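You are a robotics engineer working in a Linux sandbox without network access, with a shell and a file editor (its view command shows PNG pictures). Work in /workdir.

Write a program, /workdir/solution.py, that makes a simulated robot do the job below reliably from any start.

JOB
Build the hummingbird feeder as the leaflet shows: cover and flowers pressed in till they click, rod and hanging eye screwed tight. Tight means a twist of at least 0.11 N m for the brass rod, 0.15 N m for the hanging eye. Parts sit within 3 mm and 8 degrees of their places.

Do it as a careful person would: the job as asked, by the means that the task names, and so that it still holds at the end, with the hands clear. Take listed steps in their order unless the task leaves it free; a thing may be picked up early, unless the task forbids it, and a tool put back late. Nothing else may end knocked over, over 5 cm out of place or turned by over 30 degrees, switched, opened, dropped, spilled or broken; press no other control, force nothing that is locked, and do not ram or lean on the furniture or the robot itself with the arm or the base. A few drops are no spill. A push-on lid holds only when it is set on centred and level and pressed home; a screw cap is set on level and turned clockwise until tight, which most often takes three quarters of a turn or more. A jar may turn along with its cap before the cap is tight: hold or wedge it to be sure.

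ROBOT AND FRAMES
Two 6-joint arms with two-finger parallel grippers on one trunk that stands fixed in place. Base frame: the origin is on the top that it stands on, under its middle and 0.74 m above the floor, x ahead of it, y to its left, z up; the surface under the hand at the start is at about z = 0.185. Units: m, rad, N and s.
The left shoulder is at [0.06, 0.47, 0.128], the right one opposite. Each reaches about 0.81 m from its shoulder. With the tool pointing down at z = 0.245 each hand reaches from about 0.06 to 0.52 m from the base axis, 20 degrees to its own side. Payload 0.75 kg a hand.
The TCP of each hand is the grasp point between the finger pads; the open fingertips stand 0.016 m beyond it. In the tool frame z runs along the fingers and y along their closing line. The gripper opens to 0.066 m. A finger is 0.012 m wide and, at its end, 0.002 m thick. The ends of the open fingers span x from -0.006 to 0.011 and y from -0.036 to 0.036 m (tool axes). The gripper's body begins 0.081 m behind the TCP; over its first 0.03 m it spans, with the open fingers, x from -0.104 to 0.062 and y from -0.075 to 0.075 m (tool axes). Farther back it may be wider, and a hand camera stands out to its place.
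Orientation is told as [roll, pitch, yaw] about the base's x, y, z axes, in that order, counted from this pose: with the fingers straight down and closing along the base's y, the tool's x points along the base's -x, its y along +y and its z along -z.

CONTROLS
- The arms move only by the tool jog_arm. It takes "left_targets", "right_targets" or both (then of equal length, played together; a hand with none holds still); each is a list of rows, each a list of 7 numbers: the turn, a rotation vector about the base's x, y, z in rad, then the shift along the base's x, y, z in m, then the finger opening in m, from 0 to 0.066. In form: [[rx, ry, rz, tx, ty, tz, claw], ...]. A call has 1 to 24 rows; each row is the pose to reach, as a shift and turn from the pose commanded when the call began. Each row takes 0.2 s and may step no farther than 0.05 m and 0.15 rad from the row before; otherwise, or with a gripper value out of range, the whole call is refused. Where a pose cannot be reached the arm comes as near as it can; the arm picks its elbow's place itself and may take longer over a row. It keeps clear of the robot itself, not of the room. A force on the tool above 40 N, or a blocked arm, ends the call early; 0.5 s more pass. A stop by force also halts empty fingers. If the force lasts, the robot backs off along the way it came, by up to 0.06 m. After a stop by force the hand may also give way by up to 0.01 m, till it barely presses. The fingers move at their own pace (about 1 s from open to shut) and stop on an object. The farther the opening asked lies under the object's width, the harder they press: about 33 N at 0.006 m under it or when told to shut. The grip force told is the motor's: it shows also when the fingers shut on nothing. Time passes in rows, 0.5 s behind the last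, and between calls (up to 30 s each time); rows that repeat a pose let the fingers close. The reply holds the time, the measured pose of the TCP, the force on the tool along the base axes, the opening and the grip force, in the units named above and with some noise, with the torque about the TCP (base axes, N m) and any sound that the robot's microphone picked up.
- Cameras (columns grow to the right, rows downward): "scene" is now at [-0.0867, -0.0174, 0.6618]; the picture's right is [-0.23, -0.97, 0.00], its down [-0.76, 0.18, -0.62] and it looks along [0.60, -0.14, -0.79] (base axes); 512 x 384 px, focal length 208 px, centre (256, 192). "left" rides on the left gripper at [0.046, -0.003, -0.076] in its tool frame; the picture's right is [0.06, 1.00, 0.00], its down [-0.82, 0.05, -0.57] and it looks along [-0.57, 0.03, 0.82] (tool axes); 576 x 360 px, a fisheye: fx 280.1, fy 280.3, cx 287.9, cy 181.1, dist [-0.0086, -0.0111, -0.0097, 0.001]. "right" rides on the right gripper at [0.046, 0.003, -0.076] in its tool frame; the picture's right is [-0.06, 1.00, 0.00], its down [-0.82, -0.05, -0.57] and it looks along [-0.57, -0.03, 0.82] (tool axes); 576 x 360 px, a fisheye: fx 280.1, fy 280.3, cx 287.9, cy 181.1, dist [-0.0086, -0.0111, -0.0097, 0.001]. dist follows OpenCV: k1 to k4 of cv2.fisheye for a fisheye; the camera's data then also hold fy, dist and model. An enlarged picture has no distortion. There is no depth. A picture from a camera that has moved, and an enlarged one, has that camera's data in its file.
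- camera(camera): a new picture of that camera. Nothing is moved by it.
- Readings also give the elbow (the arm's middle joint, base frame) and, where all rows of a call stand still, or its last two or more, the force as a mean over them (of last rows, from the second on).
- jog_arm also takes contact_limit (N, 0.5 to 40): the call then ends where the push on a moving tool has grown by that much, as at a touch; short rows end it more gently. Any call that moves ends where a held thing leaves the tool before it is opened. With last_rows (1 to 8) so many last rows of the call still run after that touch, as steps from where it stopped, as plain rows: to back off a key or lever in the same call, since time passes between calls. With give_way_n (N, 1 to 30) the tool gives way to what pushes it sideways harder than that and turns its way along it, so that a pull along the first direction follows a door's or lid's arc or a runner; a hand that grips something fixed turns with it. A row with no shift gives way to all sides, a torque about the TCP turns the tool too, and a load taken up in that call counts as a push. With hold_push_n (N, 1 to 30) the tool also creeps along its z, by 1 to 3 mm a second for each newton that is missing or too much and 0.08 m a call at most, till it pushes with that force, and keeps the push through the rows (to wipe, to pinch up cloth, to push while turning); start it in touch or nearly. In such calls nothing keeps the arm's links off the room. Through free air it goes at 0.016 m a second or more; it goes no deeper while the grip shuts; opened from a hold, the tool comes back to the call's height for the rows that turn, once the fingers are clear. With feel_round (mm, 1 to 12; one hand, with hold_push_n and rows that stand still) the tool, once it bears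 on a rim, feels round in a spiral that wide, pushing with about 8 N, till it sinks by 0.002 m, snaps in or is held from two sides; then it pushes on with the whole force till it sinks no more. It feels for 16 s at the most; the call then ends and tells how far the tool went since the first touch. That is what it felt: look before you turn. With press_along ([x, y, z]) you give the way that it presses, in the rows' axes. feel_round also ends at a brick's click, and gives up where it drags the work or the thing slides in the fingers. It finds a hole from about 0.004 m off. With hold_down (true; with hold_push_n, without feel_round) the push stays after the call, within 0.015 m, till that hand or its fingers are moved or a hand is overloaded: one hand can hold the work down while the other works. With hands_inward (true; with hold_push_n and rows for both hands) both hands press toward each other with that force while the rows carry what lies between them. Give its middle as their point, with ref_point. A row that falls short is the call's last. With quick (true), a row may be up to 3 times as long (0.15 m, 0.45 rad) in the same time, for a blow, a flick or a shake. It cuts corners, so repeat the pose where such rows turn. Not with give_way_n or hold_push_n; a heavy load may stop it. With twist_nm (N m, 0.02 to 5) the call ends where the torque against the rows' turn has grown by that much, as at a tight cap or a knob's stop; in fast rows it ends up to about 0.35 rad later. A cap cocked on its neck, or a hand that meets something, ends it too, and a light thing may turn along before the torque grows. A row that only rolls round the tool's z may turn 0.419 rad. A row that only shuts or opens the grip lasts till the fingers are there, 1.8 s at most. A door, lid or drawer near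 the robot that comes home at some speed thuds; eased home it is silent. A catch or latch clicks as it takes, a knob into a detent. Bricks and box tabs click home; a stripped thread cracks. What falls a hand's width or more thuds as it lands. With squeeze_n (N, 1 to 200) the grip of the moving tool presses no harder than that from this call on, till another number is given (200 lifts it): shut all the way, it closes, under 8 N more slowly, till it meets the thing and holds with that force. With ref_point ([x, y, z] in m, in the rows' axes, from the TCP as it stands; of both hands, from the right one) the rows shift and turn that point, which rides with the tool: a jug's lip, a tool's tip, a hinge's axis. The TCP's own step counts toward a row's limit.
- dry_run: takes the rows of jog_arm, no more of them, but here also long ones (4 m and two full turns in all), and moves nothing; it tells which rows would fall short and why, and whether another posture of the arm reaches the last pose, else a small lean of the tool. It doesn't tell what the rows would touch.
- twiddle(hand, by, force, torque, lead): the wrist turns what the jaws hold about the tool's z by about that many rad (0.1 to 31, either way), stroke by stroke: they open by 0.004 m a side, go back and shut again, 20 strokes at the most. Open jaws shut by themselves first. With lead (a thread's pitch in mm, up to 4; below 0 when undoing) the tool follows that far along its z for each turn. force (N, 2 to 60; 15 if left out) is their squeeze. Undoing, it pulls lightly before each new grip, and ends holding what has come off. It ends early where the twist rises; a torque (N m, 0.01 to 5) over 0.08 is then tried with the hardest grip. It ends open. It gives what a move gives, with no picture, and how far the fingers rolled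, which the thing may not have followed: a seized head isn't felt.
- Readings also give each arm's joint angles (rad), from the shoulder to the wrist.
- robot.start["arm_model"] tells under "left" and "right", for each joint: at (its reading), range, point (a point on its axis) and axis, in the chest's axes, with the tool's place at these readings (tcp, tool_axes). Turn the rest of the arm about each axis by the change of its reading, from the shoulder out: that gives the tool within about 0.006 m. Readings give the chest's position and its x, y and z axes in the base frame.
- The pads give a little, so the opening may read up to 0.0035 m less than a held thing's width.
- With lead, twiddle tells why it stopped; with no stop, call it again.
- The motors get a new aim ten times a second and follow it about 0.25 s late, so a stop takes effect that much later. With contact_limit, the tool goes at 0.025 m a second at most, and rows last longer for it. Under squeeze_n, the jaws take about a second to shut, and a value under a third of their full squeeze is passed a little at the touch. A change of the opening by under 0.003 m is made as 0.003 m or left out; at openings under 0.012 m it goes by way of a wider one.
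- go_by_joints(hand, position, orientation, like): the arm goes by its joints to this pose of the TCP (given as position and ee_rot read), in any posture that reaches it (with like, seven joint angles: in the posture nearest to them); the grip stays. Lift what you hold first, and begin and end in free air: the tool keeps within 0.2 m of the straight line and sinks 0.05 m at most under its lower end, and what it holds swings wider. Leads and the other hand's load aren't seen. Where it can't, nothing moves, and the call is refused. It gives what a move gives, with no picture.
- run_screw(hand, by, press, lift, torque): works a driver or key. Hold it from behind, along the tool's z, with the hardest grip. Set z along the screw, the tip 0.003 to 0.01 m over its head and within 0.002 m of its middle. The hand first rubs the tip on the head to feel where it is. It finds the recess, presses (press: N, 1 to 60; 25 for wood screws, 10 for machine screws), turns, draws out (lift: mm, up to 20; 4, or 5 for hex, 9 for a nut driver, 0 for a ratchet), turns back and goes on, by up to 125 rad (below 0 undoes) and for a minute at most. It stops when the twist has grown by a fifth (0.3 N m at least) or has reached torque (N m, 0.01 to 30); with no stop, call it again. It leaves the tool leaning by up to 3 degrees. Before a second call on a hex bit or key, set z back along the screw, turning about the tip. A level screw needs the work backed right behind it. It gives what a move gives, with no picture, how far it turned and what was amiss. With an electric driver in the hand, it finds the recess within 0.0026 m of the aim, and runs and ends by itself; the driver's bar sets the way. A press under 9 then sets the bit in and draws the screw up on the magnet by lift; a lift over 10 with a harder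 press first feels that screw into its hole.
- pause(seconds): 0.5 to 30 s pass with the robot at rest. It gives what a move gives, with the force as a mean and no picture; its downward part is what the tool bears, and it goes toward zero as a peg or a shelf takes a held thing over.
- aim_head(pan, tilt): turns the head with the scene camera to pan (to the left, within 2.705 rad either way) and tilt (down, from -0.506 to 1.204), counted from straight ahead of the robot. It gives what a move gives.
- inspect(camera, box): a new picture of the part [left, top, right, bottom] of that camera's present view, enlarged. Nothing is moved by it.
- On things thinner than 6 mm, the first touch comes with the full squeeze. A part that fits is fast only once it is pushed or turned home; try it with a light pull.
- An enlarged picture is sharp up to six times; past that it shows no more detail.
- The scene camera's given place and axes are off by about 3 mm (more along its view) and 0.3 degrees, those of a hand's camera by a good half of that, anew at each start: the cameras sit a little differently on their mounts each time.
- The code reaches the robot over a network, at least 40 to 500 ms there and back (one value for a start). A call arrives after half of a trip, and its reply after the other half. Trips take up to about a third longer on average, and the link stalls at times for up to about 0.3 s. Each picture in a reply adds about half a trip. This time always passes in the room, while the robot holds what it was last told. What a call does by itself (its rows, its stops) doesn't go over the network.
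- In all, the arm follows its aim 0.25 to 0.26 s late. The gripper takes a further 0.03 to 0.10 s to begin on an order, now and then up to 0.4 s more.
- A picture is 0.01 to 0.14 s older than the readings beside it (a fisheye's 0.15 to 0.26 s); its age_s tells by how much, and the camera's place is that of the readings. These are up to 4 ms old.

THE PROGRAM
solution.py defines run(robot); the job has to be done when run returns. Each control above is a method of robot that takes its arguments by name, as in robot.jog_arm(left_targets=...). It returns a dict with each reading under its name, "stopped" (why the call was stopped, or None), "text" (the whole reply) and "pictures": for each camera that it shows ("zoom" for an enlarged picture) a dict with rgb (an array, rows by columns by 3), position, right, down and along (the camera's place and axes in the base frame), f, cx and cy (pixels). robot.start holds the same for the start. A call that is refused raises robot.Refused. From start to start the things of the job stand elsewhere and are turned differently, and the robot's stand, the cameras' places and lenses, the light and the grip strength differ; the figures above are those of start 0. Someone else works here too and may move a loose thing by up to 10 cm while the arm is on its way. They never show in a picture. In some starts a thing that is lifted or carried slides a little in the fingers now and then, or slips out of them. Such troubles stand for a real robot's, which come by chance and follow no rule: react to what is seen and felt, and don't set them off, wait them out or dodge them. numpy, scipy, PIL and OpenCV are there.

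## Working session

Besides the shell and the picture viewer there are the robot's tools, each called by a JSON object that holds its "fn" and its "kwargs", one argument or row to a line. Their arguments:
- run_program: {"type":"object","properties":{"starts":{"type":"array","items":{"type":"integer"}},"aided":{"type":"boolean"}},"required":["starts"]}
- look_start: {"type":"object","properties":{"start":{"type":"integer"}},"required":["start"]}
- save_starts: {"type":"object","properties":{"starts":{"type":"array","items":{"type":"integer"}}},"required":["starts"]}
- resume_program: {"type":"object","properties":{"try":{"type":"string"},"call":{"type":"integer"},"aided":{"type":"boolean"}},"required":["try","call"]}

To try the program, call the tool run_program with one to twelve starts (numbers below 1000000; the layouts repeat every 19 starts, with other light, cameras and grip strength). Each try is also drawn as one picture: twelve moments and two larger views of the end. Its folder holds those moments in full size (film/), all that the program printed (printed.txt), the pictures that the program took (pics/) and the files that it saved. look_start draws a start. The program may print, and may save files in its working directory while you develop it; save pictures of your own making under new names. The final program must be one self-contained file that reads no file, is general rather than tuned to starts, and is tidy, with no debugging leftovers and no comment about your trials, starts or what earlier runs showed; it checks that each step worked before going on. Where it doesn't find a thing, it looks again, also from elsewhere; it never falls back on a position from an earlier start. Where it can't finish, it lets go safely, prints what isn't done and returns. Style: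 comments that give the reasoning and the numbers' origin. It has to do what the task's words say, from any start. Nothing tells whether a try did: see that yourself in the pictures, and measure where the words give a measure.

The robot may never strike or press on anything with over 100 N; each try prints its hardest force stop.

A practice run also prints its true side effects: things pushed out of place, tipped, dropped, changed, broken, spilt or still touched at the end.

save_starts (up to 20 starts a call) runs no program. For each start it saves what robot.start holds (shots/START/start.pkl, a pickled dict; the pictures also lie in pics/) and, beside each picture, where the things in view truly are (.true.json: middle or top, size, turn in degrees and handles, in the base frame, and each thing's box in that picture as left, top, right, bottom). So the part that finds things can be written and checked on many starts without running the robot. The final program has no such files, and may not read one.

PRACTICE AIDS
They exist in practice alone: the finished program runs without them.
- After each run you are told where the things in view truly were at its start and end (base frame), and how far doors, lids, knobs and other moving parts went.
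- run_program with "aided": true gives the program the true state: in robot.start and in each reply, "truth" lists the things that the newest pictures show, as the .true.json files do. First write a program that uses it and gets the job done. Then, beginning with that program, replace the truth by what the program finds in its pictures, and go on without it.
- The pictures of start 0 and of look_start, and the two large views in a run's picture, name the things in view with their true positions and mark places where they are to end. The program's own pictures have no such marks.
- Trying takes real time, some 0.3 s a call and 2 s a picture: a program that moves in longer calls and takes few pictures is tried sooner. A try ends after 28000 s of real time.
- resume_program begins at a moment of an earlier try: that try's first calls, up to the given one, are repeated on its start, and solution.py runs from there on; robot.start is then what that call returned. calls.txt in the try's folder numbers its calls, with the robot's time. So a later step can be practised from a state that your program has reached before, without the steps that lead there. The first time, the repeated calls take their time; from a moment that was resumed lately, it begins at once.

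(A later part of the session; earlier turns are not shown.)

```bash
cd /workdir && sed -n 1,240p src/e_job.py
```

```text
# ----------------------------------------------------------------------------------------------
# The job, in the leaflet's order.
# ----------------------------------------------------------------------------------------------

# Where the parts' feet end up: ring and cover in the basin's frame, the others in the cover's.
SEATS = {RING: (0, 0, 6.7), COVER: (0, 0, 28), ROD: (0, 0, 30), MOAT: (0, 0, 99.7), EYE: (0, 0, 125.7)}
FLOWER_SEATS = [(x, y, 4.5) for x, y in PORTS]
# How far above its seat a part first meets what it goes onto or into.
MEETS = {RING: 30, COVER: 25, FLOWER: 9.5, ROD: 7, MOAT: 26, EYE: 7.8}
HOVER = 19
# After a miss the aim is varied (tool's x, y): first along the camera's view, where it sees worst.
ASIDE = [(0, 0), (1.2, 0), (-1.2, 0), (0, 1.2), (0, -1.2)]
PITCH = 1.0
ATTEMPTS = 6
# How far above its seat a nut rests on the start of its thread.
THREADS = {ROD: 6.2, EYE: 3.9}
# What counts as tight and 0.05 N m more. The grip slips at about 0.3 N m.
TWISTS = {ROD: 0.16, EYE: 0.20}


class Job(Bench):
    def __init__(self, robot):
        super().__init__(robot)
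        self.basin, self.ring, self.cover = self.parts[:3]
        self.rooms = {}
        self.done = 0

    def steps(self):
        rod, eye = self.part(ROD), self.part(EYE)
        return [("find the parts", self.find_parts), ("calibrate the arms", self.calibrate),
                ("put on the perch ring", self.put_ring), ("press on the cover", self.press_cover),
                *(("press in a flower", lambda seat=seat: self.press_flower(seat)) for seat in FLOWER_SEATS),
                ("set the rod on", lambda: self.start_thread(rod)), ("screw the rod tight", lambda: self.screw(rod)),
                ("put on the moat cup", self.put_moat),
                ("set the eye on", lambda: self.start_thread(eye)), ("screw the eye tight", lambda: self.screw(eye))]

    def work(self):
        for name, step in self.steps()[self.done:]:
            trouble = None
            for self.attempt in range(ATTEMPTS):
                try:
                    if trouble:
                        self.recover(getattr(trouble, "lost", None))
                    step()
                    break
                except Exception as error:  # Whatever it is, the hands must get clear and let go.
                    print(f"Trying to {name}: {error}.")
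                    trouble = error
            else:
                return
            self.done += 1

    # ---- Getting ready ----

    def find_parts(self):
        for arm in self.arms:
            # Straight up first: a hand may begin low over a side table.
            arm.jump(shifted(arm.tool, UP * max(10, 290 - arm.tool[2, 3])))
            self.park(arm)
        self.find_middle()
        self.search_by_head()
        self.find_leaflet()

    def calibrate(self):
        for part in (self.ring, self.cover):
            arm = self.arm_for(part.place)
            if min(self.view(arm, part).match, self.look(arm, part, 5).match) < GOOD and self.attempt < 2:
                raise Trouble(f"the {part.shape.name} doesn't show clearly")
            self.rooms[part.shape] = part.place
        self.search_by_hands()
        # Both arms work on the basin. Between ring and cover the table is free and in good reach.
        # The trays leave 40 mm to spare there; half of that goes to the arm with more to do.
        x, y, _ = (self.ring.place + self.cover.place) / 2
        y = np.clip(y + 20 * np.sign(self.cover.place[1] - y), self.basin.place[1] - 25, self.basin.place[1] + 25)
        self.rooms[BASIN] = np.array([x - 25, y, 0])

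    def arm_for(self, place, part=None):
        """The nearer arm, unless the other holds the part already."""
        return min(self.arms, key=lambda arm: (not part or arm.held is not part, arm.distance_to(place)))

    def busy(self, but):
        return any(arm.held not in (None, but) for arm in self.arms)

    def draw_basin_near(self):
        arm, spot = self.arm_for(self.basin.place, self.basin), self.rooms[BASIN]
        farthest, best = (max(arm.distance_to(place) for arm in self.arms) for place in (self.basin.place, spot))
        wanted = arm.held or lean_of(self.basin.pose) > 2 * DEG or farthest > max(best + 25, 550)
        if wanted and not self.busy(self.basin):
            self.set_aside(arm, self.basin, pose(spot))

    def move_feeder(self, toward, reach):
        """Takes the feeder to where the ring or the cover lay, if it stands beyond this reach of the
        arm there, and gives that arm. From the other tray it is handed over by way of the middle."""
        room, feeder = self.rooms[toward], self.cover
        arm = self.arm_for(room)
        if self.busy(feeder):
            return arm
        if self.other(arm).held or arm.distance_to(feeder.place) > arm.distance_to(self.rooms[BASIN]) + 60:
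            self.set_aside(self.other(arm), feeder, pose(self.rooms[BASIN] + SEATS[COVER]))
        far = arm.distance_to(feeder.place) > max(reach, arm.distance_to(room) + 40)
        if arm.held or far or lean_of(feeder.pose) > 2 * DEG:
            self.set_aside(arm, feeder, pose(room + SEATS[COVER]))
        return arm

    def ready_to_screw(self):
        """Screwing takes an upright hand, which reaches less far. So the feeder goes onto the rod's tray."""
        return self.move_feeder(RING, 0)

    # ---- Carrying ----

    def take(self, arm, part, seat, rise):
        """Picks a part up so that it can be put on the seat."""
        for _ in range(5):
            if arm.held is part:
                return
            self.view(arm, part)
            # A part that lies flat goes to its seat only with the hand laid low, and then inexactly.
            hold = self.plan_hold(arm, part, seat, rise) if lean_of(part.pose) < 70 * DEG else None
            if hold is None:
                self.turn_up(arm, part)
            else:
                self.grasp(arm, part, hold)
        raise Trouble(f"the {part.shape.name} won't lie so that it can be taken")

    def turn_up(self, arm, part):
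        """Stands a small part on a free spot. If no hold allows that, as when it is upside down,
        it is first laid there so that one does."""
        shape, now = part.shape, part.pose
        # The trays are 230 mm wide, so 190 mm out from their middles the table is bare.
        beside = [self.rooms[wide] * (1, 1, 0) + (0, 190 * np.sign(self.rooms[wide][1]), 0) for wide in (RING, COVER)]
        spots = [spot for spot in (*beside, *self.rooms.values(), np.r_[part.middle[:2], lowest(shape, now)])
                 if all(norm((other.middle - spot)[:2]) > other.shape.radius + shape.size
                        for other in self.known if other is not part)]
        ways = [(0, 0)] + [(90, aside) for aside in (135, -135, 90, -90, 180, 45, -45, 0)]
        for (lean, aside), spot in itertools.product(ways if shape in FALLEN else (), spots):
            part.pose = place = laid(shape, arm.heading_to(spot) + aside * DEG, lean, spot)
            onward = not lean or self.plan_hold(arm, part, pose(spot), 30) is not None
            part.pose = now
            if onward and (hold := self.plan_hold(arm, part, place, 30)) is not None:
                self.grasp(arm, part, hold)
                return self.set_aside(arm, part, place)
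        raise Trouble(f"the {arm.side} hand has no way to hold the {shape.name}")

    def set_aside(self, arm, part, place):
        self.take(arm, part, place, 30)
        self.put_down(arm, spun(place, self.placing(arm, part, place, inverse(arm.grip), 30)[1] or 0))
        self.look(arm, part, 8, any_spin=True)

    def put_down(self, arm, place):
        self.travel(arm, shifted(place, UP * 25) @ inverse(arm.grip), 120)
        self.check_grip(arm)
        self.let_down(arm, place)

    def let_down(self, arm, place):
        """Heights are some mm off from one posture to another, so the hand sinks on till it is held up."""
        arm.move(place @ inverse(arm.grip), 30, touching=True)
        for _ in range(2):
            before = arm.tool[2, 3]
            arm.dip(6)
            if before - arm.tool[2, 3] < 3:
                break
        self.release(arm)
        self.back_off(arm)

    def back_off(self, arm, by=40):
        arm.move(arm.within_reach(shifted(arm.tool, UP * by)), 60)

    def bring(self, arm, target, seat, aside, blind=None):
        """Lines the held part up over its seat, and sinks it 5 mm past where it meets the work.
        That last stretch is an arc about the shoulder, so it starts from the same arc."""
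        part, meets = arm.held, UP * MEETS[arm.held.shape]
        spin = self.placing(arm, part, target.pose @ pose(seat), inverse(arm.grip), meets[2] + HOVER)[1]
        if spin is None:
            raise Trouble(f"the {arm.side} hand can't reach the {part.shape.name}'s seat")

        def hover():
            joints = arm.backward(spun(target.pose @ pose(seat + meets), spin) @ inverse(arm.grip))
            joints[1] += HOVER / arm.rates(joints)[2, 1]
            return arm.forward(joints)

        for _ in range(3):
            if norm(difference(arm.tool, hover())[0][:2]) > 15 or not arm.in_step:
                self.travel(arm, hover())
            else:
                arm.move(hover(), 40)
            middle = (carry(arm.tool @ arm.grip, part.shape.middle) + carry(target.pose, seat)) / 2
            picture = self.zoom(arm, middle, 1.1 * part.shape.size)
            self.check_grip(arm, picture)
            if blind:
                blind()
            else:
                target.pose = upright(self.measure(target, picture, 20, (15, 4, 0.02)).pose)
            # What is left must be little enough for the wrist to make up without much lean.
            shift, vector = difference(arm.tool, hover())
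            if norm(shift[:2]) < 4.5 and shift[2] < 7 and norm(vector[:2]) < 2 * DEG:
                break
        arm.aim(arm.grip[:3, 3] - (*aside, 0), carry(target.pose, seat + meets), 0.35)
        arm.dip(5 - self.lacking(arm, target, seat + meets)[2])

    def lacking(self, arm, target, seat):
        """The way from the held part's foot to a seat."""
        return carry(target.pose, seat) - (arm.tool @ arm.grip)[:3, 3]

    def lower(self, arm, target, seat):
        """Lowers the held part till it is nearly seated, or held up. A step of 9 mm can't press
        with more than about 9 N."""
        while (way := self.lacking(arm, target, seat))[2] < -2.5:
            step, before = min(-way[2], 9), arm.tool[2, 3]
            arc = arm.rates(arm.joints)[:3, 1]
            if way[2] > -24 and norm(way - arc * way[2] / arc[2]) < 2:
                arm.dip(step)
            else:
                arm.move(shifted(arm.tool, (*way[:2], -step)), 20, touching=True)
            if before - arm.tool[2, 3] < 0.3 * step and way[2] < -5:
                arm.wiggle()
            if before - arm.tool[2, 3] < 0.3 * step:
                break

    def insert(self, arm, target, seat, blind=None):
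        """Gets the held part down on its seat. Where it is held up, it is lined up afresh."""
        for aside in ASIDE:
            self.bring(arm, target, seat, aside, blind)
            self.lower(arm, target, seat)
            # A part that is held up may have slid or swung in the fingers instead of stopping them.
            self.check_grip(arm)
            lacking = self.lacking(arm, target, seat)[2]
            if lacking > -5:
                return
            arm.relax()
            self.back_off(arm, MEETS[arm.held.shape] + HOVER + lacking)
        raise Trouble(f"the {arm.held.shape.name} doesn't go down")

    def check_seat(self, arm, part, target, seat):
        """Measures a part and what it sits on in one picture."""
        picture = self.zoom(arm, part.middle, 1.1 * part.shape.size)
        part.pose = self.measure(part, picture, 6, (4, 4, 0.03)).pose
        base = self.measure(target, picture, 6, (4, 4, 0.01)).pose
        local = inverse(base) @ part.pose
```

```bash
cd /workdir && sed -n 240,460p src/e_job.py; cat j8.py h4.py
```

```text
        local = inverse(base) @ part.pose
        if norm(local[:3, 3] - seat) > 3 or lean_of(local) > 5 * DEG:
            raise Trouble(f"the {part.shape.name} isn't on its seat")
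        target.pose = upright(base)

    # ---- Assembling ----

    def put_loosely(self, arm, part, target):
        seat = SEATS[part.shape]
        if not arm.held and norm(part.place - carry(target.pose, seat)) < 15:
            self.view(arm, part)
        if arm.held or norm(part.place - carry(target.pose, seat)) > 5:
            self.take(arm, part, target.pose @ pose(seat), MEETS[part.shape] + HOVER)
            self.insert(arm, target, seat)
            self.release(arm)
            self.back_off(arm, 30)
        self.check_seat(arm, part, target, seat)
        part.ride(target, seat, part.shape is MOAT)

    def put_ring(self):
        self.draw_basin_near()
        self.put_loosely(self.arm_for(self.rooms[RING]), self.ring, self.basin)

    def put_moat(self):
        self.put_loosely(self.ready_to_screw(), self.part(MOAT), self.cover)

    def click_in(self, arm, target, seat, blind=None):
        part, arm.clicked = arm.held, False
        self.insert(arm, target, seat, blind)
        arm.press(32)
        arm.relax()
        if not arm.clicked:
            raise Trouble(f"the {part.shape.name} didn't click")
        self.release(arm)
        self.back_off(arm, 30)

    def press_cover(self):
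        """The cover hides the basin from the hand that holds it. So that hand measures the basin
        first, and the head sees that the ring round it has stayed since."""
        arm, seat = self.arm_for(self.rooms[COVER]), SEATS[COVER]
        if arm.held is self.cover or norm((self.cover.place - self.basin.place)[:2]) < 180:
            self.set_aside(arm, self.cover, pose(self.rooms[COVER]))
        self.draw_basin_near()
        self.view(arm, self.basin)
        self.look(arm, self.basin, 5)

        def ring_by_head():
            # Held to its height, so that both fits are off by the same.
            return self.measure(self.ring, self.zoom(None, self.ring.middle, 130), 20, (15, 0.02, 0.0002)).pose[:2, 3]

        def check_basin():
            if norm(ring_by_head() - before) > 2:
                raise Trouble("the basin has been moved", self.basin)

        before = ring_by_head()
        self.take(arm, self.cover, self.basin.pose @ pose(seat), 45)
        self.click_in(arm, self.basin, seat, check_basin)
        self.rooms[BASIN] = self.basin.place
        for part in (self.ring, self.basin):
            part.ride(self.cover, (0, 0, SEATS.get(part.shape, (0, 0, 0))[2] - seat[2]))

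    def press_flower(self, seat):
        loose = [part for part in self.parts if part.shape is FLOWER and not part.base]
        # The far ports lie 24 mm farther than the middle, and from 630 mm on the hand has to lie low.
        arm = self.move_feeder(COVER, 600)
        flower = arm.held or min(loose, key=lambda part: (round(lean_of(part.pose), 1), part.place[1]))
        self.take(arm, flower, self.cover.pose @ pose(seat), 28)
        self.click_in(arm, self.cover, seat)
        flower.ride(self.cover, seat, fast=True)

    def caught(self, arm):
        """A light pull. If the thread has caught the held nut, the feeder comes along."""
        before, height = self.cover.pose, arm.tool[2, 3]
        arm.dip(-11, touching=False)
        risen = arm.tool[2, 3] - height
        self.cover.pose = shifted(before, UP * risen / 2)
        picture = self.zoom(arm, (arm.tool @ arm.grip)[:3, 3] - UP * 20, 60)
        sight = self.sight_of(self.cover, picture, 8, (4, 6, 0.02))
        self.cover.pose = before
        if self.expect(self.cover, sight).pose[2, 3] - before[2, 3] < risen / 2:
            return False
        arm.dip(risen + 1)
        return True

    def start_thread(self, part):
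        arm, seat = self.ready_to_screw(), SEATS[part.shape]
        start = seat + UP * THREADS[part.shape]
        if not arm.held and norm(part.place - carry(self.cover.pose, start)) < 4:
            return part.ride(self.cover, start)
        self.take(arm, part, self.cover.pose @ pose(seat), 28)
        for aside in ASIDE:
            self.bring(arm, self.cover, seat, aside)
            arm.dip(max(1, 4 - self.lacking(arm, self.cover, start)[2]))
            arm.twist(arm.grip[:3, 3], 0.5, 5)
            if self.caught(arm):
                self.release(arm)
                return part.ride(self.cover, start)
        raise Trouble(f"the thread doesn't catch the {part.shape.name}")

    def turn_nut(self, arm, part, end, force):
        """One stroke. Tells whether the nut is tight: the twist rose, and at once rose again. That
        second try is short, as a tight nut would roll out of the fingers."""
        before, stops = arm.joints[5], 0
        while stops == 1 or stops == 0 and arm.joints[5] < end - 0.15:
            arm.bear(force)
            to = min(arm.joints[5] + 0.45, HIGHEST[5]) if stops else end
            stopped = arm.roll(to, 0.1, PITCH, twist_nm=TWISTS[part.shape])
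            if stopped and "torque" not in stopped:
                raise Trouble(f"the {arm.side} arm was stopped: {stopped}")
            stops = stops + 1 if stopped else 0
        by = arm.joints[5] - before
        part.local = shifted(spun(part.local, -by), -UP * PITCH * by / (2 * np.pi))
        part.local[2, 3] = max(part.local[2, 3], SEATS[part.shape][2])
        return stops == 2

    def screw(self, part):
        """Turns a nut with the wrist, stroke by stroke, bearing down so that the feeder stays put."""
        if not part.base:
            self.start_thread(part)
        arm, seat = self.ready_to_screw(), SEATS[part.shape]
        width, height = HOLDS[part.shape][0], HOLDS[part.shape][1] + 16
        # The eye's ring must pass between the fingers, so it is gripped anew each half turn.
        end, stroke = (1.6, np.pi) if part.shape is EYE else (2.55, 5.3)
        axis, force = part.place, 15
        for count in range(20):
            angle = end - stroke
            if part.shape is EYE:
                angle = (arm.heading_to(axis) - heading_of(part.pose) + 2.8) % np.pi - 2.8
            axes, arm.opening = tool_axes(arm.heading_to(axis) - angle, 0), 46
            if count:
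                arm.roll(angle)
            else:
                tool = pose(part.place + UP * (height + 5), axes)
                if norm(arm.tool[:3, 3] - tool[:3, 3]) > 25 or arm.tool[2, 2] > -0.95:
                    self.travel(arm, tool)
                arm.follow(arm.swing(arm.tool, tool, 40))
            # The feeder may have turned along, but the nut stands as the fingers left it.
            spin, before = part.pose[:3, :3], self.cover.pose
            self.cover.pose = upright(self.measure(self.cover, self.zoom(arm, part.place, 60), 12, (8, 3, 0.01), True).pose)
            part.pose = pose(part.place, spin)
            if norm(difference(before, self.cover.pose)[1]) > 10 * DEG:
                force = min(force + 4, 27)
            # The fingers draw the feeder back to one axis; following it would let it wander off.
            if norm((part.place - axis)[:2]) > 3.5:
                axis = part.place
            arm.settle(pose((*axis[:2], part.place[2] + height), axes))
            arm.shut()
            if abs(arm.width - width) > 4.5:
                loose = part.local[2, 3] > seat[2] + THREADS[part.shape] - 0.4
                raise Trouble(f"the fingers didn't shut on the {part.shape.name}", part if loose else self.cover)
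            tight = self.turn_nut(arm, part, end, force)
            # The hand has slid down a little: onto the rod's top, or into the moat cup.
            arm.relax(32)
            arm.move(shifted(arm.tool, UP * max(3, part.place[2] + height + 4 - arm.tool[2, 3])), 30)
            if not arm.in_step:
                arm.jump(shifted(arm.tool, UP * 2))
            if tight and part.local[2, 3] > seat[2] + 1.5:
                raise Trouble(f"the {part.shape.name} binds before it is down")
            if tight:
                return part.ride(self.cover, seat, fast=part.shape is ROD)
        raise Trouble(f"the {part.shape.name} doesn't get tight")

    # ---- Troubles ----

    def get_clear(self, arm, keep):
        """Takes a hand away from the work. What it holds waits over where it came from, if it may
        be kept and still sits well in the fingers; else it is put back there."""
        arm.relax()
        part = arm.held
        if part and arm.width < 2.5:
            arm.held = None
            self.lose(part)
        if not arm.held:
            arm.relax(max(arm.width + 16, 46))
        if arm.tool[2, 3] < 240:
            self.back_off(arm)
        if arm.held:
            self.travel(arm, shifted(arm.source, UP * 30) @ inverse(arm.grip), 120)
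            try:
                self.check_grip(arm)
            except Trouble:
                keep = False
            if keep:
                return
            self.let_down(arm, arm.source)
            self.lose(part)
        self.park(arm)

    def lose(self, part):
        while part.base and (part.fast or part.shape is BASIN):
            part = part.base
        part.local, part.base = part.pose, None
        if part not in self.missing and all(arm.held is not part for arm in self.arms):
            self.missing.append(part)

    def recover(self, lost):
        for arm in self.arms:
            self.get_clear(arm, keep=self.attempt < 3 and not self.missing)
        if lost:
            self.lose(lost)
        if self.middle is not None:
            self.search_by_head()
            for part in [part for part in self.missing if part.place[2] > NOWHERE[2]]:
                self.look_again(part)
            self.search_by_hands()

    def finish(self):
        for arm in self.arms:
            try:
                self.get_clear(arm, keep=False)
            except Exception as error:
                print(f"The {arm.side} hand can't get clear: {error}.")
        left = [name for name, _ in self.steps()[self.done:]]
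        print("Not done: " + "; ".join(left) + "." if left else "The feeder is built.")


def run(robot):
    job = Job(robot)
    job.work()
    job.finish()
from rp import *
import sys
from multiprocessing import Pool
def one(case):
    shape,lean,spot,hd=case;shape=SHAPES[shape];spot=np.array(spot,float)
    job=load('043_start5',6) if shape is not FLOWER else load('042_start5',3);L,R=job.arms;arm=L if shape is FLOWER else R
    if arm is R: job.cover.pose=spun(pose((427,-268,31)),-30*DEG)
    for sh in (ROD,MOAT)[:{MOAT:1,EYE:2}.get(shape,0)]: job.part(sh).ride(job.cover,SEATS[sh],True)
    part=job.part(shape);part.pose=spun(laid(shape,arm.heading_to(spot)+hd*DEG,lean,spot),0.1);log=[]
    job.view=lambda *a:None
    def grasp(arm,part,hold):
        arm.held,arm.grip=part,inverse(hold);log.append('g%.0f/%.0f'%(np.degrees(np.arccos(np.clip(-(part.pose@hold)[2,2],-1,1))),np.degrees(np.arccos(np.clip(-hold[2,2],-1,1)))))
    def put_down(arm,place):
        arm.held.pose=place;arm.held=None;log.append('put%.0f@%.0f'%(lean_of(place)/DEG,(np.degrees(np.arctan2(place[1,2],place[0,2])-arm.heading_to(place[:3,3])))%360))
    job.grasp,job.put_down,job.look=grasp,put_down,lambda *a,**k:None
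    seat=job.cover.pose@pose(FLOWER_SEATS[0] if arm is L else SEATS[shape]);t=time.time()
    try: job.take(arm,part,seat,MEETS[shape]+HOVER)
    except Trouble as e: log.append('FAIL')
    return '%d:'%hd+','.join(log)+('(%.0fs)'%(time.time()-t) if time.time()-t>5 else '')
if __name__=='__main__':
  with Pool(2) as P:
    for shape,spots in ((ROD,[(600,-330,5),(480,-450,0)]),(EYE,[(590,-330,5),(480,-420,0)]),(MOAT,[(590,-250,5)]),(FLOWER,[(610,300,5),(470,230,5)])):
      for lean in FALLEN[shape]:
        for spot in spots:
            print(shape.name,lean,spot,' '.join(P.map(one,[(shape.name,lean,spot,hd) for hd in (range(0,360,45) if lean<180 else [0])])),flush=True)
"""offline plans on true layouts"""
from dev import *
import json,sys
def layout(n):
    T={};board=None
    for f in glob.glob(f'shots/{n}/pics/*.true.json'):
        j=json.load(open(f));j=j if isinstance(j,list) else j.get('things',j)
        for t in j:
            if t['name'] in NAMES: T[(t['name'],tuple(t['centre']))]=t
            if t['name']=='feeder leaflet' and t['centre'][2]>0.1: board=spun(pose(np.array(t['centre'])*(1000,1000,0)),(t['yaw']-90)*DEG)
    if n==0: board=pose((182,-67,0))
    class R: start=pickle.load(open(f'shots/{n}/start.pkl','rb'))
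    job=Job(R)
    for t in T.values():
        p=next(p for p in job.missing if p.shape is NAMES[t['name']]);job.missing.remove(p)
        p.pose=spun(true_pose(t),{RING:45,COVER:-90}.get(p.shape,0)*DEG)
    job.parts=job.known;job.missing=[]
    job.near_edge=min(p.place[0] for p in job.known)-120
    if board is not None:
        for a in job.arms: a.board=carry(board,BOARD[:,:3])
    job.rooms={RING:job.ring.place,COVER:job.cover.place}
    x, y, _ = (job.ring.place + job.cover.place) / 2
    y = np.clip(y + 20 * np.sign(job.cover.place[1] - y), job.basin.place[1] - 25, job.basin.place[1] + 25)
    job.rooms[BASIN] = np.array([x - 25, y, 0])
    return job
def plan(job,arm,part,seat,rise):
    t=time.time()
    hold=job.plan_hold(arm,part,seat,rise)
    if hold is None: part.pose=seat;return 'NONE(%.0fs)'%(time.time()-t)
    c,a=job.placing(arm,part,seat,hold,rise);A,B=part.pose@hold,spun(seat,a)@hold
    part.pose=spun(seat,a)
    return 't%2.0f b%.1f/%.1f e%.0f'%(np.degrees(np.arccos(-A[2,2])),arm.backward(A)[2],arm.backward(B)[2],min(99,*(arm.elbow_room(arm.backward(x)) for x in (A,B))))+(' %.0fs'%(time.time()-t) if time.time()-t>3 else '')
if __name__=='__main__':
  for n in [0,1,2,3,4,5,6,7,8,9,10,11,12,13,14,15,18]:
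    job=layout(n);L,R=job.arms;out=['B' if len(L.board) else '-']
    job.set_aside=lambda arm,part,place: out.append('MOVE %s %s '%(part.shape.name,arm.side[0])+plan(job,arm,part,place,30))
    job.draw_basin_near()
    out.append('ring '+plan(job,R,job.ring,job.basin.pose@pose(SEATS[RING]),49));job.ring.ride(job.basin,SEATS[RING])
    out.append('cover '+plan(job,L,job.cover,job.basin.pose@pose(SEATS[COVER]),45));job.rooms[BASIN]=job.basin.place
    for p in (job.ring,job.basin): p.ride(job.cover,(0,0,SEATS.get(p.shape,(0,0,0))[2]-28))
    job.move_feeder(COVER,600)
    F=sorted([p for p in job.parts if p.shape is FLOWER],key=lambda p:p.place[1])
    for f,seat in zip(F,FLOWER_SEATS):
        out.append('%d '%L.distance_to(carry(job.cover.pose,seat))+plan(job,L,f,job.cover.pose@pose(seat),28));f.ride(job.cover,seat,True)
    job.ready_to_screw()
    for sh in (ROD,MOAT,EYE):
        if any(p.shape is sh for p in job.parts):
            out.append(plan(job,R,job.part(sh),job.cover.pose@pose(SEATS[sh]),MEETS[sh]+HOVER));job.part(sh).ride(job.cover,SEATS[sh],True)
    print(n,'|'.join(out),flush=True)
```

```bash
cd /workdir && cat src/b_vision.py
```

```text
# ----------------------------------------------------------------------------------------------
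# The parts, as edges to look for and as solids that hide edges. A part's origin is the middle
# of its foot, its z runs up its axis.
# ----------------------------------------------------------------------------------------------


def circle(radius, z, x=0.0, y=0.0, middle=0.0, span=2 * np.pi, count=None):
    """Points of a level circle or arc, each with its tangent."""
    count = count or int(min(90, 10 + 1.6 * radius) * span / (2 * np.pi)) + 1
    a = middle + span * ((np.arange(count) + 0.5) / count - 0.5)
    return np.c_[x + radius * np.cos(a), y + radius * np.sin(a), z + 0 * a, -np.sin(a), np.cos(a), 0 * a]


def line(start, end, count):
    start, end = np.array(start, float), np.array(end, float)
    return np.c_[np.linspace(start, end, count), np.tile(unit(end - start), (count, 1))]


def around(radius, count):
    return [(radius * np.cos(a), radius * np.sin(a)) for a in 2 * np.pi * np.arange(count) / count]


def wire(middle, radius):
    """Points of a round wire's skin, 15 degrees apart round its middle line, each with its normal."""
    first = unit(np.cross(middle[:, 3:], (0.3, 0.5, 0.8)))
    normals = np.vstack([x * first + y * np.cross(middle[:, 3:], first) for x, y in around(1, 24)])
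    return np.c_[np.tile(middle[:, :3], (24, 1)) + radius * normals, normals]


class Shape:
    """What shows: creases, which are fixed edges, sides, which are upright cylinders (radius,
    bottom, top, x, y), and wires. What hides: tubes (inner, outer, bottom, top, x, y) and balls
    (middles, radius); veils are clear tubes, which only take the colour from other parts.
    spin is the turn after which the part looks the same, 0 for a round one."""

    def __init__(self, name, colour, creases, sides=(), wires=(), tubes=(), veils=(), balls=None, spin=0.0):
        self.name, self.colour, self.balls, self.spin = name, colour, balls, spin
        self.creases, self.skin = np.vstack(creases), np.vstack([np.zeros((0, 6)), *wires])
        self.sides = [(*side, 0.0, 0.0)[:5] for side in sides]
        self.tubes, self.veils = ([(*tube, 0.0, 0.0)[:6] for tube in kind] for kind in (tubes, veils))
        self.points = points = self.edges(np.array([1e3, 0, 1e3]))[:, :3]
        self.height = points[:, 2].max()
        self.radius = np.linalg.norm(points[:, :2], axis=1).max()
        self.middle = np.array([0, 0, self.height / 2])
        self.hull = np.array([(x, y, z) for x, y in around(1.04 * self.radius, 12) for z in (0, self.height)])
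        self.size = np.linalg.norm(points - self.middle, axis=1).max()

    def edges(self, eye):
        """The creases and the outlines as they show from the eye, in the part's frame."""
        found = [self.creases]
        for radius, bottom, top, x, y in self.sides:
            toward = np.arctan2(eye[1] - y, eye[0] - x)
            half = np.arccos(min(1.0, radius / (np.hypot(eye[0] - x, eye[1] - y) + 1e-9)))
            for a in (toward - half, toward + half):
                foot = (x + radius * np.cos(a), y + radius * np.sin(a))
                found.append(line((*foot, bottom + 0.7), (*foot, top - 0.7), int(3 + (top - bottom) / 3)))
        rays = unit(self.skin[:, :3] - eye)
        grazed = abs((rays * self.skin[:, 3:]).sum(1)) < 0.11
        return np.vstack(found + [np.c_[self.skin[grazed, :3], np.cross(rays[grazed], self.skin[grazed, 3:])]])

    def hides(self, points, eye, own=False):
        """Which points have one of the solids, shrunk by 0.3 mm, between them and the eye."""
        way, hidden = eye - points, np.zeros(len(points), bool)
        flat = (way[:, :2] ** 2).sum(1) + 1e-9
        rise = np.where(abs(way[:, 2]) < 1e-6, 1e-6, way[:, 2])
        for inner, outer, bottom, top, x, y in self.tubes + ([] if own else self.veils):
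            start = points[:, :2] - (x, y)
            nearest = -(start * way[:, :2]).sum(1) / flat
            miss = (start ** 2).sum(1) / flat - nearest ** 2
            within = np.sqrt(np.maximum((outer - 0.3) ** 2 / flat - miss, 0))
            bore = np.sqrt(np.maximum((inner + 0.3) ** 2 / flat - miss, 0)) * (inner > 0)
            a, b = (bottom + 0.3 - points[:, 2]) / rise, (top - 0.3 - points[:, 2]) / rise
            enter = np.maximum(np.maximum(np.minimum(a, b), nearest - within), 0)
            leave = np.minimum(np.minimum(np.maximum(a, b), nearest + within), 1)
            hidden |= (leave > enter) & ~((enter > nearest - bore) & (leave < nearest + bore))
        if self.balls:
            middles, radius = self.balls
            to = middles - points[:, None]
            ahead = (to * unit(way)[:, None]).sum(2).clip(0)
            hidden |= ((to ** 2).sum(2) - ahead ** 2).min(1, initial=1e3) < (radius - 0.3) ** 2
        return hidden


class Group:
    """Parts that are fast to one another, seen as one shape in the frame of the first."""

    def __init__(self, members):
        self.members, first = members, members[0][0]
        self.name, self.colour, self.spin = first.name, None, first.spin
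        self.radius, self.middle, self.size = first.radius, first.middle, first.size

    def edges(self, eye):
        found = [(local, shape.edges(carry(inverse(local), eye))) for shape, local in self.members]
        return np.vstack([np.c_[carry(local, edges[:, :3]), edges[:, 3:] @ local[:3, :3].T] for local, edges in found])

    def hides(self, points, eye, own=False):
        return np.any([shape.hides(carry(inverse(local), points), carry(inverse(local), eye), own)
                       for shape, local in self.members], axis=0)


class Block:
    """A convex body, such as a piece of a gripper."""

    def __init__(self, corners, margin=0.0):
        hull = ConvexHull(corners)
        self.corners = corners[hull.vertices]
        self.faces = np.unique(hull.equations.round(6), axis=0) - [0, 0, 0, margin]

    def gap(self, points):
        """The distance to the nearest point; beside an edge it is reckoned a little short."""
        return (points @ self.faces[:, :3].T + self.faces[:, 3]).max(1).min(initial=1e3)

    def hides(self, points, eye):
        start = points @ self.faces[:, :3].T + self.faces[:, 3]
        slope = (eye - points) @ self.faces[:, :3].T
        share = -start / np.where(abs(slope) < 1e-9, 1e-9, slope)
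        return np.where(slope < 0, share, 0).max(1).clip(0) < np.where(slope >= 0, share, 1).min(1).clip(None, 1)


def gripper_blocks(width, margin=0.0):
    """Both fingers, each widening from 12 x 2 mm at its end to 55 x 19 mm, and the body."""
    sections = (16, (-4, 8), (0, 2)), (-45, (-22, 33), (2, 21)), (-75, (-22, 28), (2, 21))
    fingers = [[(x, side * (width / 2 + y), z) for z, xs, ys in sections for x in xs for y in ys] for side in (1, -1)]
    body = list(itertools.product((-104, 62), (-75, 75), (-81, -180)))
    return [Block(np.array(corners, float), margin) for corners in (*fingers, body)]


# The sizes are measured in enlarged pictures from the hand cameras.
PORTS = around(48, 3)
BASIN = Shape("basin", None,
              [circle(68.6, 36.6), circle(66.4, 36.6), circle(76, 4.8), circle(76, 6.7), circle(70, 6.7),
               circle(8, 4.6), circle(2.1, 65), circle(3, 58.2)],
              sides=[(8, 6, 55), (3, 58, 64), (70, 8, 34)], tubes=[(70, 76, 4.8, 6.7), (0, 3, 58, 64.3)],
              veils=[(66.4, 69, 0, 36.6)])
RING = Shape("perch ring", "red", [circle(radius, z) for radius in (71.2, 75) for z in (0, 13.3)],
             wires=[wire(circle(96.1, 25.5), 2.95)] + [wire(line((*a, 11), (*b, 22), 8), 2.5)
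                                                      for a, b in zip(around(78, 4), around(92, 4))],
             tubes=[(71.2, 75, 0, 13.3), (94, 98.2, 23.5, 27.5)], spin=np.pi / 2)
COVER = Shape("cover", "red",
              [circle(74, 0), circle(74, 12), circle(17, 12), circle(17, 30), circle(8.6, 30)]
              + [circle(radius, 14, *port) for port in PORTS for radius in (11, 6.1)],
              sides=[(17, 12, 30), (74, 0, 12)], tubes=[(8.6, 74, 0, 12), (8.6, 17, 11, 30)], spin=2 * np.pi / 3)
FLOWER = Shape("flower", "yellow",
               [circle(1.6, 19.7), circle(3.5, 0)]
               + [circle(radius, z, x, y, np.arctan2(y, x), 2.2)
                  for radius, out, z in ((6.3, 7.7, 13.2), (6.5, 8, 22), (5.45, 6.5, 23)) for x, y in around(out, 6)],
               sides=[(4.5, 1, 10)] + [(6.4, 15, 21, *petal) for petal in around(7.9, 6)],
               tubes=[(8, 12.5, 18, 22), (0, 9, 13, 19.8), (0, 4.5, 1, 14)]
               + [(0, 6.55, 13, 19.8, *petal) for petal in around(7.7, 6)], spin=np.pi / 3)
ROD = Shape("brass rod", "brass",
            [circle(10.7, 0), circle(9.4, 19), circle(4, 19), circle(9, 66.5), circle(9, 69.7), circle(3, 69.7),
             circle(3, 94), circle(2, 103)],
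            sides=[(10.8, 0, 18), (4, 19, 66.5), (3, 69.7, 94)],
            tubes=[(0, 10.7, 0, 18), (0, 4, 0, 67), (0, 9, 66.5, 69.7), (0, 3, 0, 102)])
MOAT = Shape("moat cup", "red", [circle(24, 0), circle(24, 23), circle(21.1, 23), circle(7, 26), circle(3.55, 26)],
             sides=[(24, 0, 23), (7, 5, 26)], tubes=[(21.1, 24, 0, 23), (3.55, 24, 0, 3), (3.55, 7, 0, 26)])
LOOP = circle(12.8, 0, count=64)[:, [0, 2, 1, 3, 5, 4]] + [0, 0, 30.1, 0, 0, 0]
EYE = Shape("hanging eye", "brass", [circle(10.7, 0, count=40), circle(10.7, 14.6), circle(9.2, 16, count=40)],
            sides=[(10.8, 0, 15)], wires=[wire(LOOP[::2], 2.15)], tubes=[(0, 10.7, 0, 14.6), (0, 9.2, 0, 16)],
            balls=(LOOP[:, :3], 2.15), spin=np.pi)
# The leaflet stands on a board that leans back toward the robot, on a plate with two ribs.
BOARD = np.vstack([line((-58, -208, 263), (-58, 208, 263), 40)]
                  + [line((-58, y, 263), (97, y, 3), 25) for y in (-208, 208)])
LEAFLET = Shape("leaflet", None,
                [BOARD[:40], line((-99, -207, 3), (-99, 207, 3), 40)]
                + [line((-99, y, 3), (60, y, 3), 25) for y in (-207, 207)]
                + [line((-87, y, 5), (-30, y, 200), 25) for y in (-125, 125)])


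# ----------------------------------------------------------------------------------------------
# Seeing: a part's pose is the one at which its edges lie on the picture's edges.
# ----------------------------------------------------------------------------------------------


def colour_mask(rgb, colour):
    """By ratios, and loosely, as the colour cast varies: wood may pass for yellow."""
    red, green, blue = cv2.GaussianBlur(rgb.astype(np.float32), (0, 0), 0.8).transpose(2, 0, 1) + 1
    is_red = (green < 0.62 * red) & (green - blue < 0.4 * (red - green)) & (red > 40)
    is_yellow = (blue < 0.66 * green) & (green - blue > 0.5 * (red - green)) & (red > 50)
    # Brass mirrors the red parts beside it.
    return {"red": is_red, "yellow": is_yellow, "brass": is_yellow | (blue < 0.55 * red) & (red > 30)}[colour]


class Picture:
    """An enlarged picture, which has no distortion."""

    def __init__(self, data, arm, screens):
        self.rgb, self.arm, self.screens = np.asarray(data["rgb"]), arm, screens
        self.focal, self.centre = data["f"], np.array([data["cx"], data["cy"]]) - 0.5
        self.smooth = cv2.GaussianBlur(self.rgb.astype(np.float32), (0, 0), 0.8)
        self.given = camera_pose(data)
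        self.fields = {}
        if arm:
            self.joints = arm.backward(self.given @ inverse(arm.mount))

    @property
    def tool(self):
        return self.arm.forward(self.joints + self.arm.offset)

    @property
    def pose(self):
        return self.tool @ self.arm.mount if self.arm else self.given

    def doubt(self, place, across):
        """How far a resting part may seem off its place: across, in height (mm), in lean (rad)."""
        lean = 0.005
        if self.arm:
            rates = self.arm.rates(self.joints)[3:5]
            lean += np.sqrt(np.trace(rates @ np.linalg.solve(self.arm.certainty, rates.T)))
        return across, 6 + 100 * lean, lean + 0.15 * (lean_of(place) > 0.1)

    def pixels(self, points):
        """Where points of the camera's frame show."""
        return self.focal * points[..., :2] / np.maximum(points[..., 2:], 1.0) + self.centre

    def rays(self, pixels):
        return np.c_[pixels - self.centre, np.full(len(pixels), self.focal)] @ self.pose[:3, :3].T

    def holds(self, pixels):
        return np.all((pixels > 3) & (pixels < np.array(self.rgb.shape[1::-1]) - 4), axis=-1)

    def outline(self, shape, local, screens):
        """The unhidden edge points of a part at a pose in the camera's frame: the points in
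        that frame, their pixels and the normals there."""
        eye = inverse(local)[:3, 3]
        edges = shape.edges(eye)
        edges = edges[~shape.hides(edges[:, :3], eye, own=True)]
        points = carry(local, edges[:, :3])
        seen = np.ones(len(points), bool)
        for screen, into in screens:
            seen &= ~screen.hides(carry(into, points), into[:3, 3])
        points, tangents = points[seen], edges[seen, 3:] @ local[:3, :3].T
        pixels = self.pixels(points)
        along = unit(self.pixels(points + 0.05 * tangents) - pixels)
        return points, pixels, np.c_[-along[:, 1], along[:, 0]]

    def field(self, colour, blur):
        """The edges' directions as doubled angles, of length 1 where the edge is clear. Clutter
        cancels out in them. Only edges beside the colour count."""
        key = colour, round(blur, 1)
        if key not in self.fields:
            dx, dy = (cv2.Sobel(self.smooth, -1, *order) / 8 for order in ((1, 0), (0, 1)))
            xx, yy, xy = (cv2.GaussianBlur(v.sum(2), (0, 0), 1.0) for v in (dx * dx, dy * dy, dx * dy))
            field = np.dstack([xx - yy, 2 * xy]) / (xx + yy + 12)[..., None]
            if colour:
                field *= cv2.dilate(colour_mask(self.rgb, colour).astype(np.uint8), np.ones((7, 7)))[..., None]
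            self.fields[key] = cv2.GaussianBlur(field, (0, 0), blur)
        return self.fields[key]

    def edge_offsets(self, pixels, normals, reach):
        """How far along each normal the edge lies, or nan. From afar it isn't clear which edge
        is the right one, so all pull alike."""
        steps = np.arange(-reach - 1, reach + 1.01, 0.5)
        profile = 0
        for aside in (-1.5, 0, 1.5):
            at = (pixels + aside * normals[:, ::-1] * (-1, 1))[:, None] + normals[:, None] * steps[:, None]
            profile += cv2.remap(self.smooth, at.astype(np.float32), None, cv2.INTER_LINEAR,
                                 borderMode=cv2.BORDER_REPLICATE) / 3
        slope = np.linalg.norm(profile[:, 2:] - profile[:, :-2], axis=2)
        before, here, after, steps = slope[:, :-2], slope[:, 1:-1], slope[:, 2:], steps[2:-2]
        merit = ((here >= after) & (here > before) & (here > 2.5)) * np.sqrt(here.clip(0, 15))
        merit = merit * np.exp(-2 * (steps / (reach + 1)) ** 2)
        if reach > 3:
            return np.where(merit.any(1), merit @ steps / (merit.sum(1) + 1e-9), np.nan)
        best = np.arange(len(pixels)), merit.argmax(1)
        nudge = 0.25 * (before - after)[best] / np.minimum((before - 2 * here + after)[best], -1e-6)
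        return np.where(merit[best] > 0, steps[best[1]] + nudge, np.nan)


class Sight:
    """A part as one picture shows it. match is the share of its unhidden edge that was found."""

    def __init__(self, shape, picture, local, spread, match, shown):
        self.shape, self.picture, self.local = shape, picture, local
        self.spread, self.match, self.shown = spread, match, shown

    @property
    def pose(self):
        return self.picture.pose @ self.local


def screens_in(picture, others):
    """What may hide a part, each with the step from the camera's frame into its own."""
    camera = picture.pose
    return picture.screens + [(shape, inverse(place) @ camera) for shape, place in others]


def fit(shape, picture, guess, doubt, others=(), widest=12):
    """Gauss-Newton steps from a guess, with edges sought ever nearer, down to 2 pixels.
    doubt holds how far the guess may be off: across, in height (mm) and in lean (rad)."""
    camera, screens = picture.pose, screens_in(picture, others)
    weights = 1 / np.array([doubt[0], doubt[0], doubt[1], doubt[2], doubt[2], doubt[2]]) ** 2
    prior = np.diag(weights)
    prior[3:, 3:] += np.outer(guess[:3, 2], guess[:3, 2]) * (10 - weights[5])
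    now, normal = guess, prior
    for reach in np.r_[np.geomspace(widest, 2, widest + 2), 2]:
        points, pixels, normals = picture.outline(shape, inverse(camera) @ now, screens)
        inside = picture.holds(pixels)
        if inside.sum() < 12:
            return Sight(shape, picture, inverse(camera) @ now, np.linalg.inv(prior), 0.0, 0.0)
        points, pixels, normals = points[inside], pixels[inside], normals[inside]
        offsets = picture.edge_offsets(pixels, normals, round(reach))
        found, offsets = ~np.isnan(offsets), np.nan_to_num(offsets)
        rates = np.c_[picture.focal * normals, -((pixels - picture.centre) * normals).sum(1)] / points[:, 2:]
        rates = rates @ camera[:3, :3].T
        rates = np.c_[rates, np.cross(carry(camera, points) - now[:3, 3], rates)]
        trust = found / (1 + (offsets / (0.3 * reach)) ** 2) ** 2 / (0.3 * reach) ** 2
        normal = prior + rates.T @ (trust[:, None] * rates)
        step = np.linalg.solve(normal, rates.T @ (trust * offsets) + prior @ np.concatenate(difference(now, guess)))
        now = pose(now[:3, 3] + step[:3], turn(step[3:]) @ now[:3, :3])
    # An edge counts as found within a pixel, or within the 0.15 mm to which the sizes are known.
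    good = found & (abs(offsets) < max(1.0, 0.15 * picture.focal / points[:, 2].mean()))
    field = picture.field(shape.colour, 0.5)[tuple(np.round(pixels[:, ::-1]).astype(int).T)]
    good &= (field * doubled(normals)).sum(1) > 0.1
    whole = len(picture.outline(shape, inverse(camera) @ now, [])[0])
    return Sight(shape, picture, inverse(camera) @ now, np.linalg.inv(normal), good.mean(), len(good) / whole)


def doubled(normals):
    return np.c_[normals[:, 0] ** 2 - normals[:, 1] ** 2, 2 * normals[:, 0] * normals[:, 1]]


def ticks(span, step, most):
    """0, and to either side of it up to so many values, about a step apart, within the span."""
    count = min(int(span / step), most)
    return np.arange(-count, count + 1) * span / (count + 0.5)


def spins(shape, guess, step=4):
    """The guess, spun all round in steps that move the part's rim by about so many mm."""
    return [spun(guess, angle) for angle in ticks(shape.spin / 2, step / shape.radius, 12)]


def variations(shape, guess, heights, leans, twists=(0,)):
    middle = carry(guess, shape.middle)
    return [shifted(turned(spun(guess, twist), guess[:3, :2] @ (x, y), middle), UP * height)
            for height, x, y, twist in itertools.product(heights, leans, leans, twists)]


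def hunt(shape, picture, guesses, reach, others=(), keep=3):
    """Slides each guess over a level square of that reach, and gives the poses whose edges
    agree best with the picture's."""
    camera, screens, ranked = picture.pose, screens_in(picture, others), []
    scale = picture.focal / max(carry(inverse(camera), guesses[0][:3, 3])[2], 30)
    step = max(reach / 14, 2 / scale)
    field = picture.field(shape.colour, max(1.0, 0.6 * step * scale))
    steps = step * np.arange(-round(reach / step), round(reach / step) + 1)
    shifts = np.array([(x, y, 0) for x in steps for y in steps])
    for guess in guesses:
        points, _, normals = picture.outline(shape, inverse(camera) @ guess, screens)
        if len(points) < 12:
            continue
        pixels = picture.pixels(points + (shifts @ camera[:3, :3])[:, None])
        met = cv2.remap(field, pixels.astype(np.float32), None, cv2.INTER_LINEAR)
        scores = (met * doubled(normals)).sum((1, 2)) / (len(points) + 30)
        grid = scores.reshape(len(steps), -1).astype(np.float32)
        peaks = np.flatnonzero(grid >= cv2.dilate(grid, np.ones((3, 3))))
        ranked += [(scores[i], shifted(guess, shifts[i])) for i in peaks[np.argsort(-scores[peaks])[:keep]]]
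    return sorted(ranked, key=lambda entry: -entry[0])[:keep]


def locate(shape, picture, guesses, reach, doubt, others=(), any_spin=True):
    """The best sight of a part within reach of one of the guesses."""
    guess, rim = guesses[0], 1 / shape.size
    guesses = [varied for guess in guesses
               for varied in variations(shape, guess, ticks(doubt[1], 4, 2), ticks(doubt[2], 3 * rim, 2))]
    starts = [place for _, place in hunt(shape, picture, guesses, reach, others, keep=2)]
    if any_spin and shape.spin:
        starts = [best for place in starts for _, best in hunt(shape, picture, spins(shape, place), 3, others, 1)]
    # Glints on brass can lead a fit away from a start that is good already, hence the narrow ones.
    best = max((fit(shape, picture, place, doubt, others, widest) for place in [guess] + starts for widest in (12, 4)),
               key=lambda sight: sight.match)
    # A fit can catch on a neighbouring edge. A start some 2 mm further along may free it.
    while 0.25 < best.match < 0.85:
        near = variations(shape, best.pose, ticks(min(doubt[1], 3), 2, 1), ticks(min(doubt[2], 3 * rim), rim, 1),
                          ticks(min(shape.spin, 3 / shape.radius), 1e-3, 1))
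        before = best.match
        best = max([best] + [fit(shape, picture, place, doubt, others, 5)
                             for _, place in hunt(shape, picture, near, 3, others)], key=lambda sight: sight.match)
        if best.match < before + 0.03:
            break
    return best


def patches(picture):
    """Rays to the patches whose yellow is clearly fuller than the wood's: flowers and brass."""
    _, green, blue = picture.smooth.transpose(2, 0, 1) + 4
    fullness = (1 - blue / green) * (green > 25)
    mask = cv2.GaussianBlur(np.float32(fullness > np.percentile(fullness, 95) + 0.07), (0, 0), 2.5) > 0.3
    _, _, extents, middles = cv2.connectedComponentsWithStats(np.uint8(mask))
    return picture.rays(middles[1:][extents[1:, cv2.CC_STAT_AREA] > 80])


def scan(shape, picture, middle, reach, guesses, others):
    """Sights of a part within a square of the table, lying as one of the guesses does at the origin."""
    camera, found = picture.pose, []
    if shape.colour in ("yellow", "brass"):
        heights = np.array([carry(guess, shape.middle)[2] for guess in guesses])
        for ray in patches(picture):
            spots = (camera[:3, 3] + np.outer(heights - camera[2, 3], ray / ray[2])) * (1, 1, 0)
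            if ray[2] < 0 and abs(spots[0] - middle)[:2].max() < reach + 42:
                found += hunt(shape, picture, list(map(shifted, guesses, spots)), 6 + 0.4 * shape.size, keep=4)
    else:
        steps, ranked = 80 * np.arange(-(reach // 80), reach // 80 + 1), []
        for spot in itertools.product(middle[0] + steps, middle[1] + steps, [0]):
            if np.all(abs(picture.pixels(carry(inverse(camera), spot)) / picture.rgb.shape[1::-1] - 0.5) < 0.6):
                ranked += hunt(shape, picture, [shifted(guess, spot) for guess in guesses], 42, keep=2)
        for score, place in sorted(ranked, key=lambda entry: -entry[0]):
            if len(found) < 4 and all(norm(place[:3, 3] - other[:3, 3]) > 15 for _, other in found):
                found.append((score, place))
    return [locate(shape, picture, [place], 4, picture.doubt(place, 5), others) for _, place in found]
```

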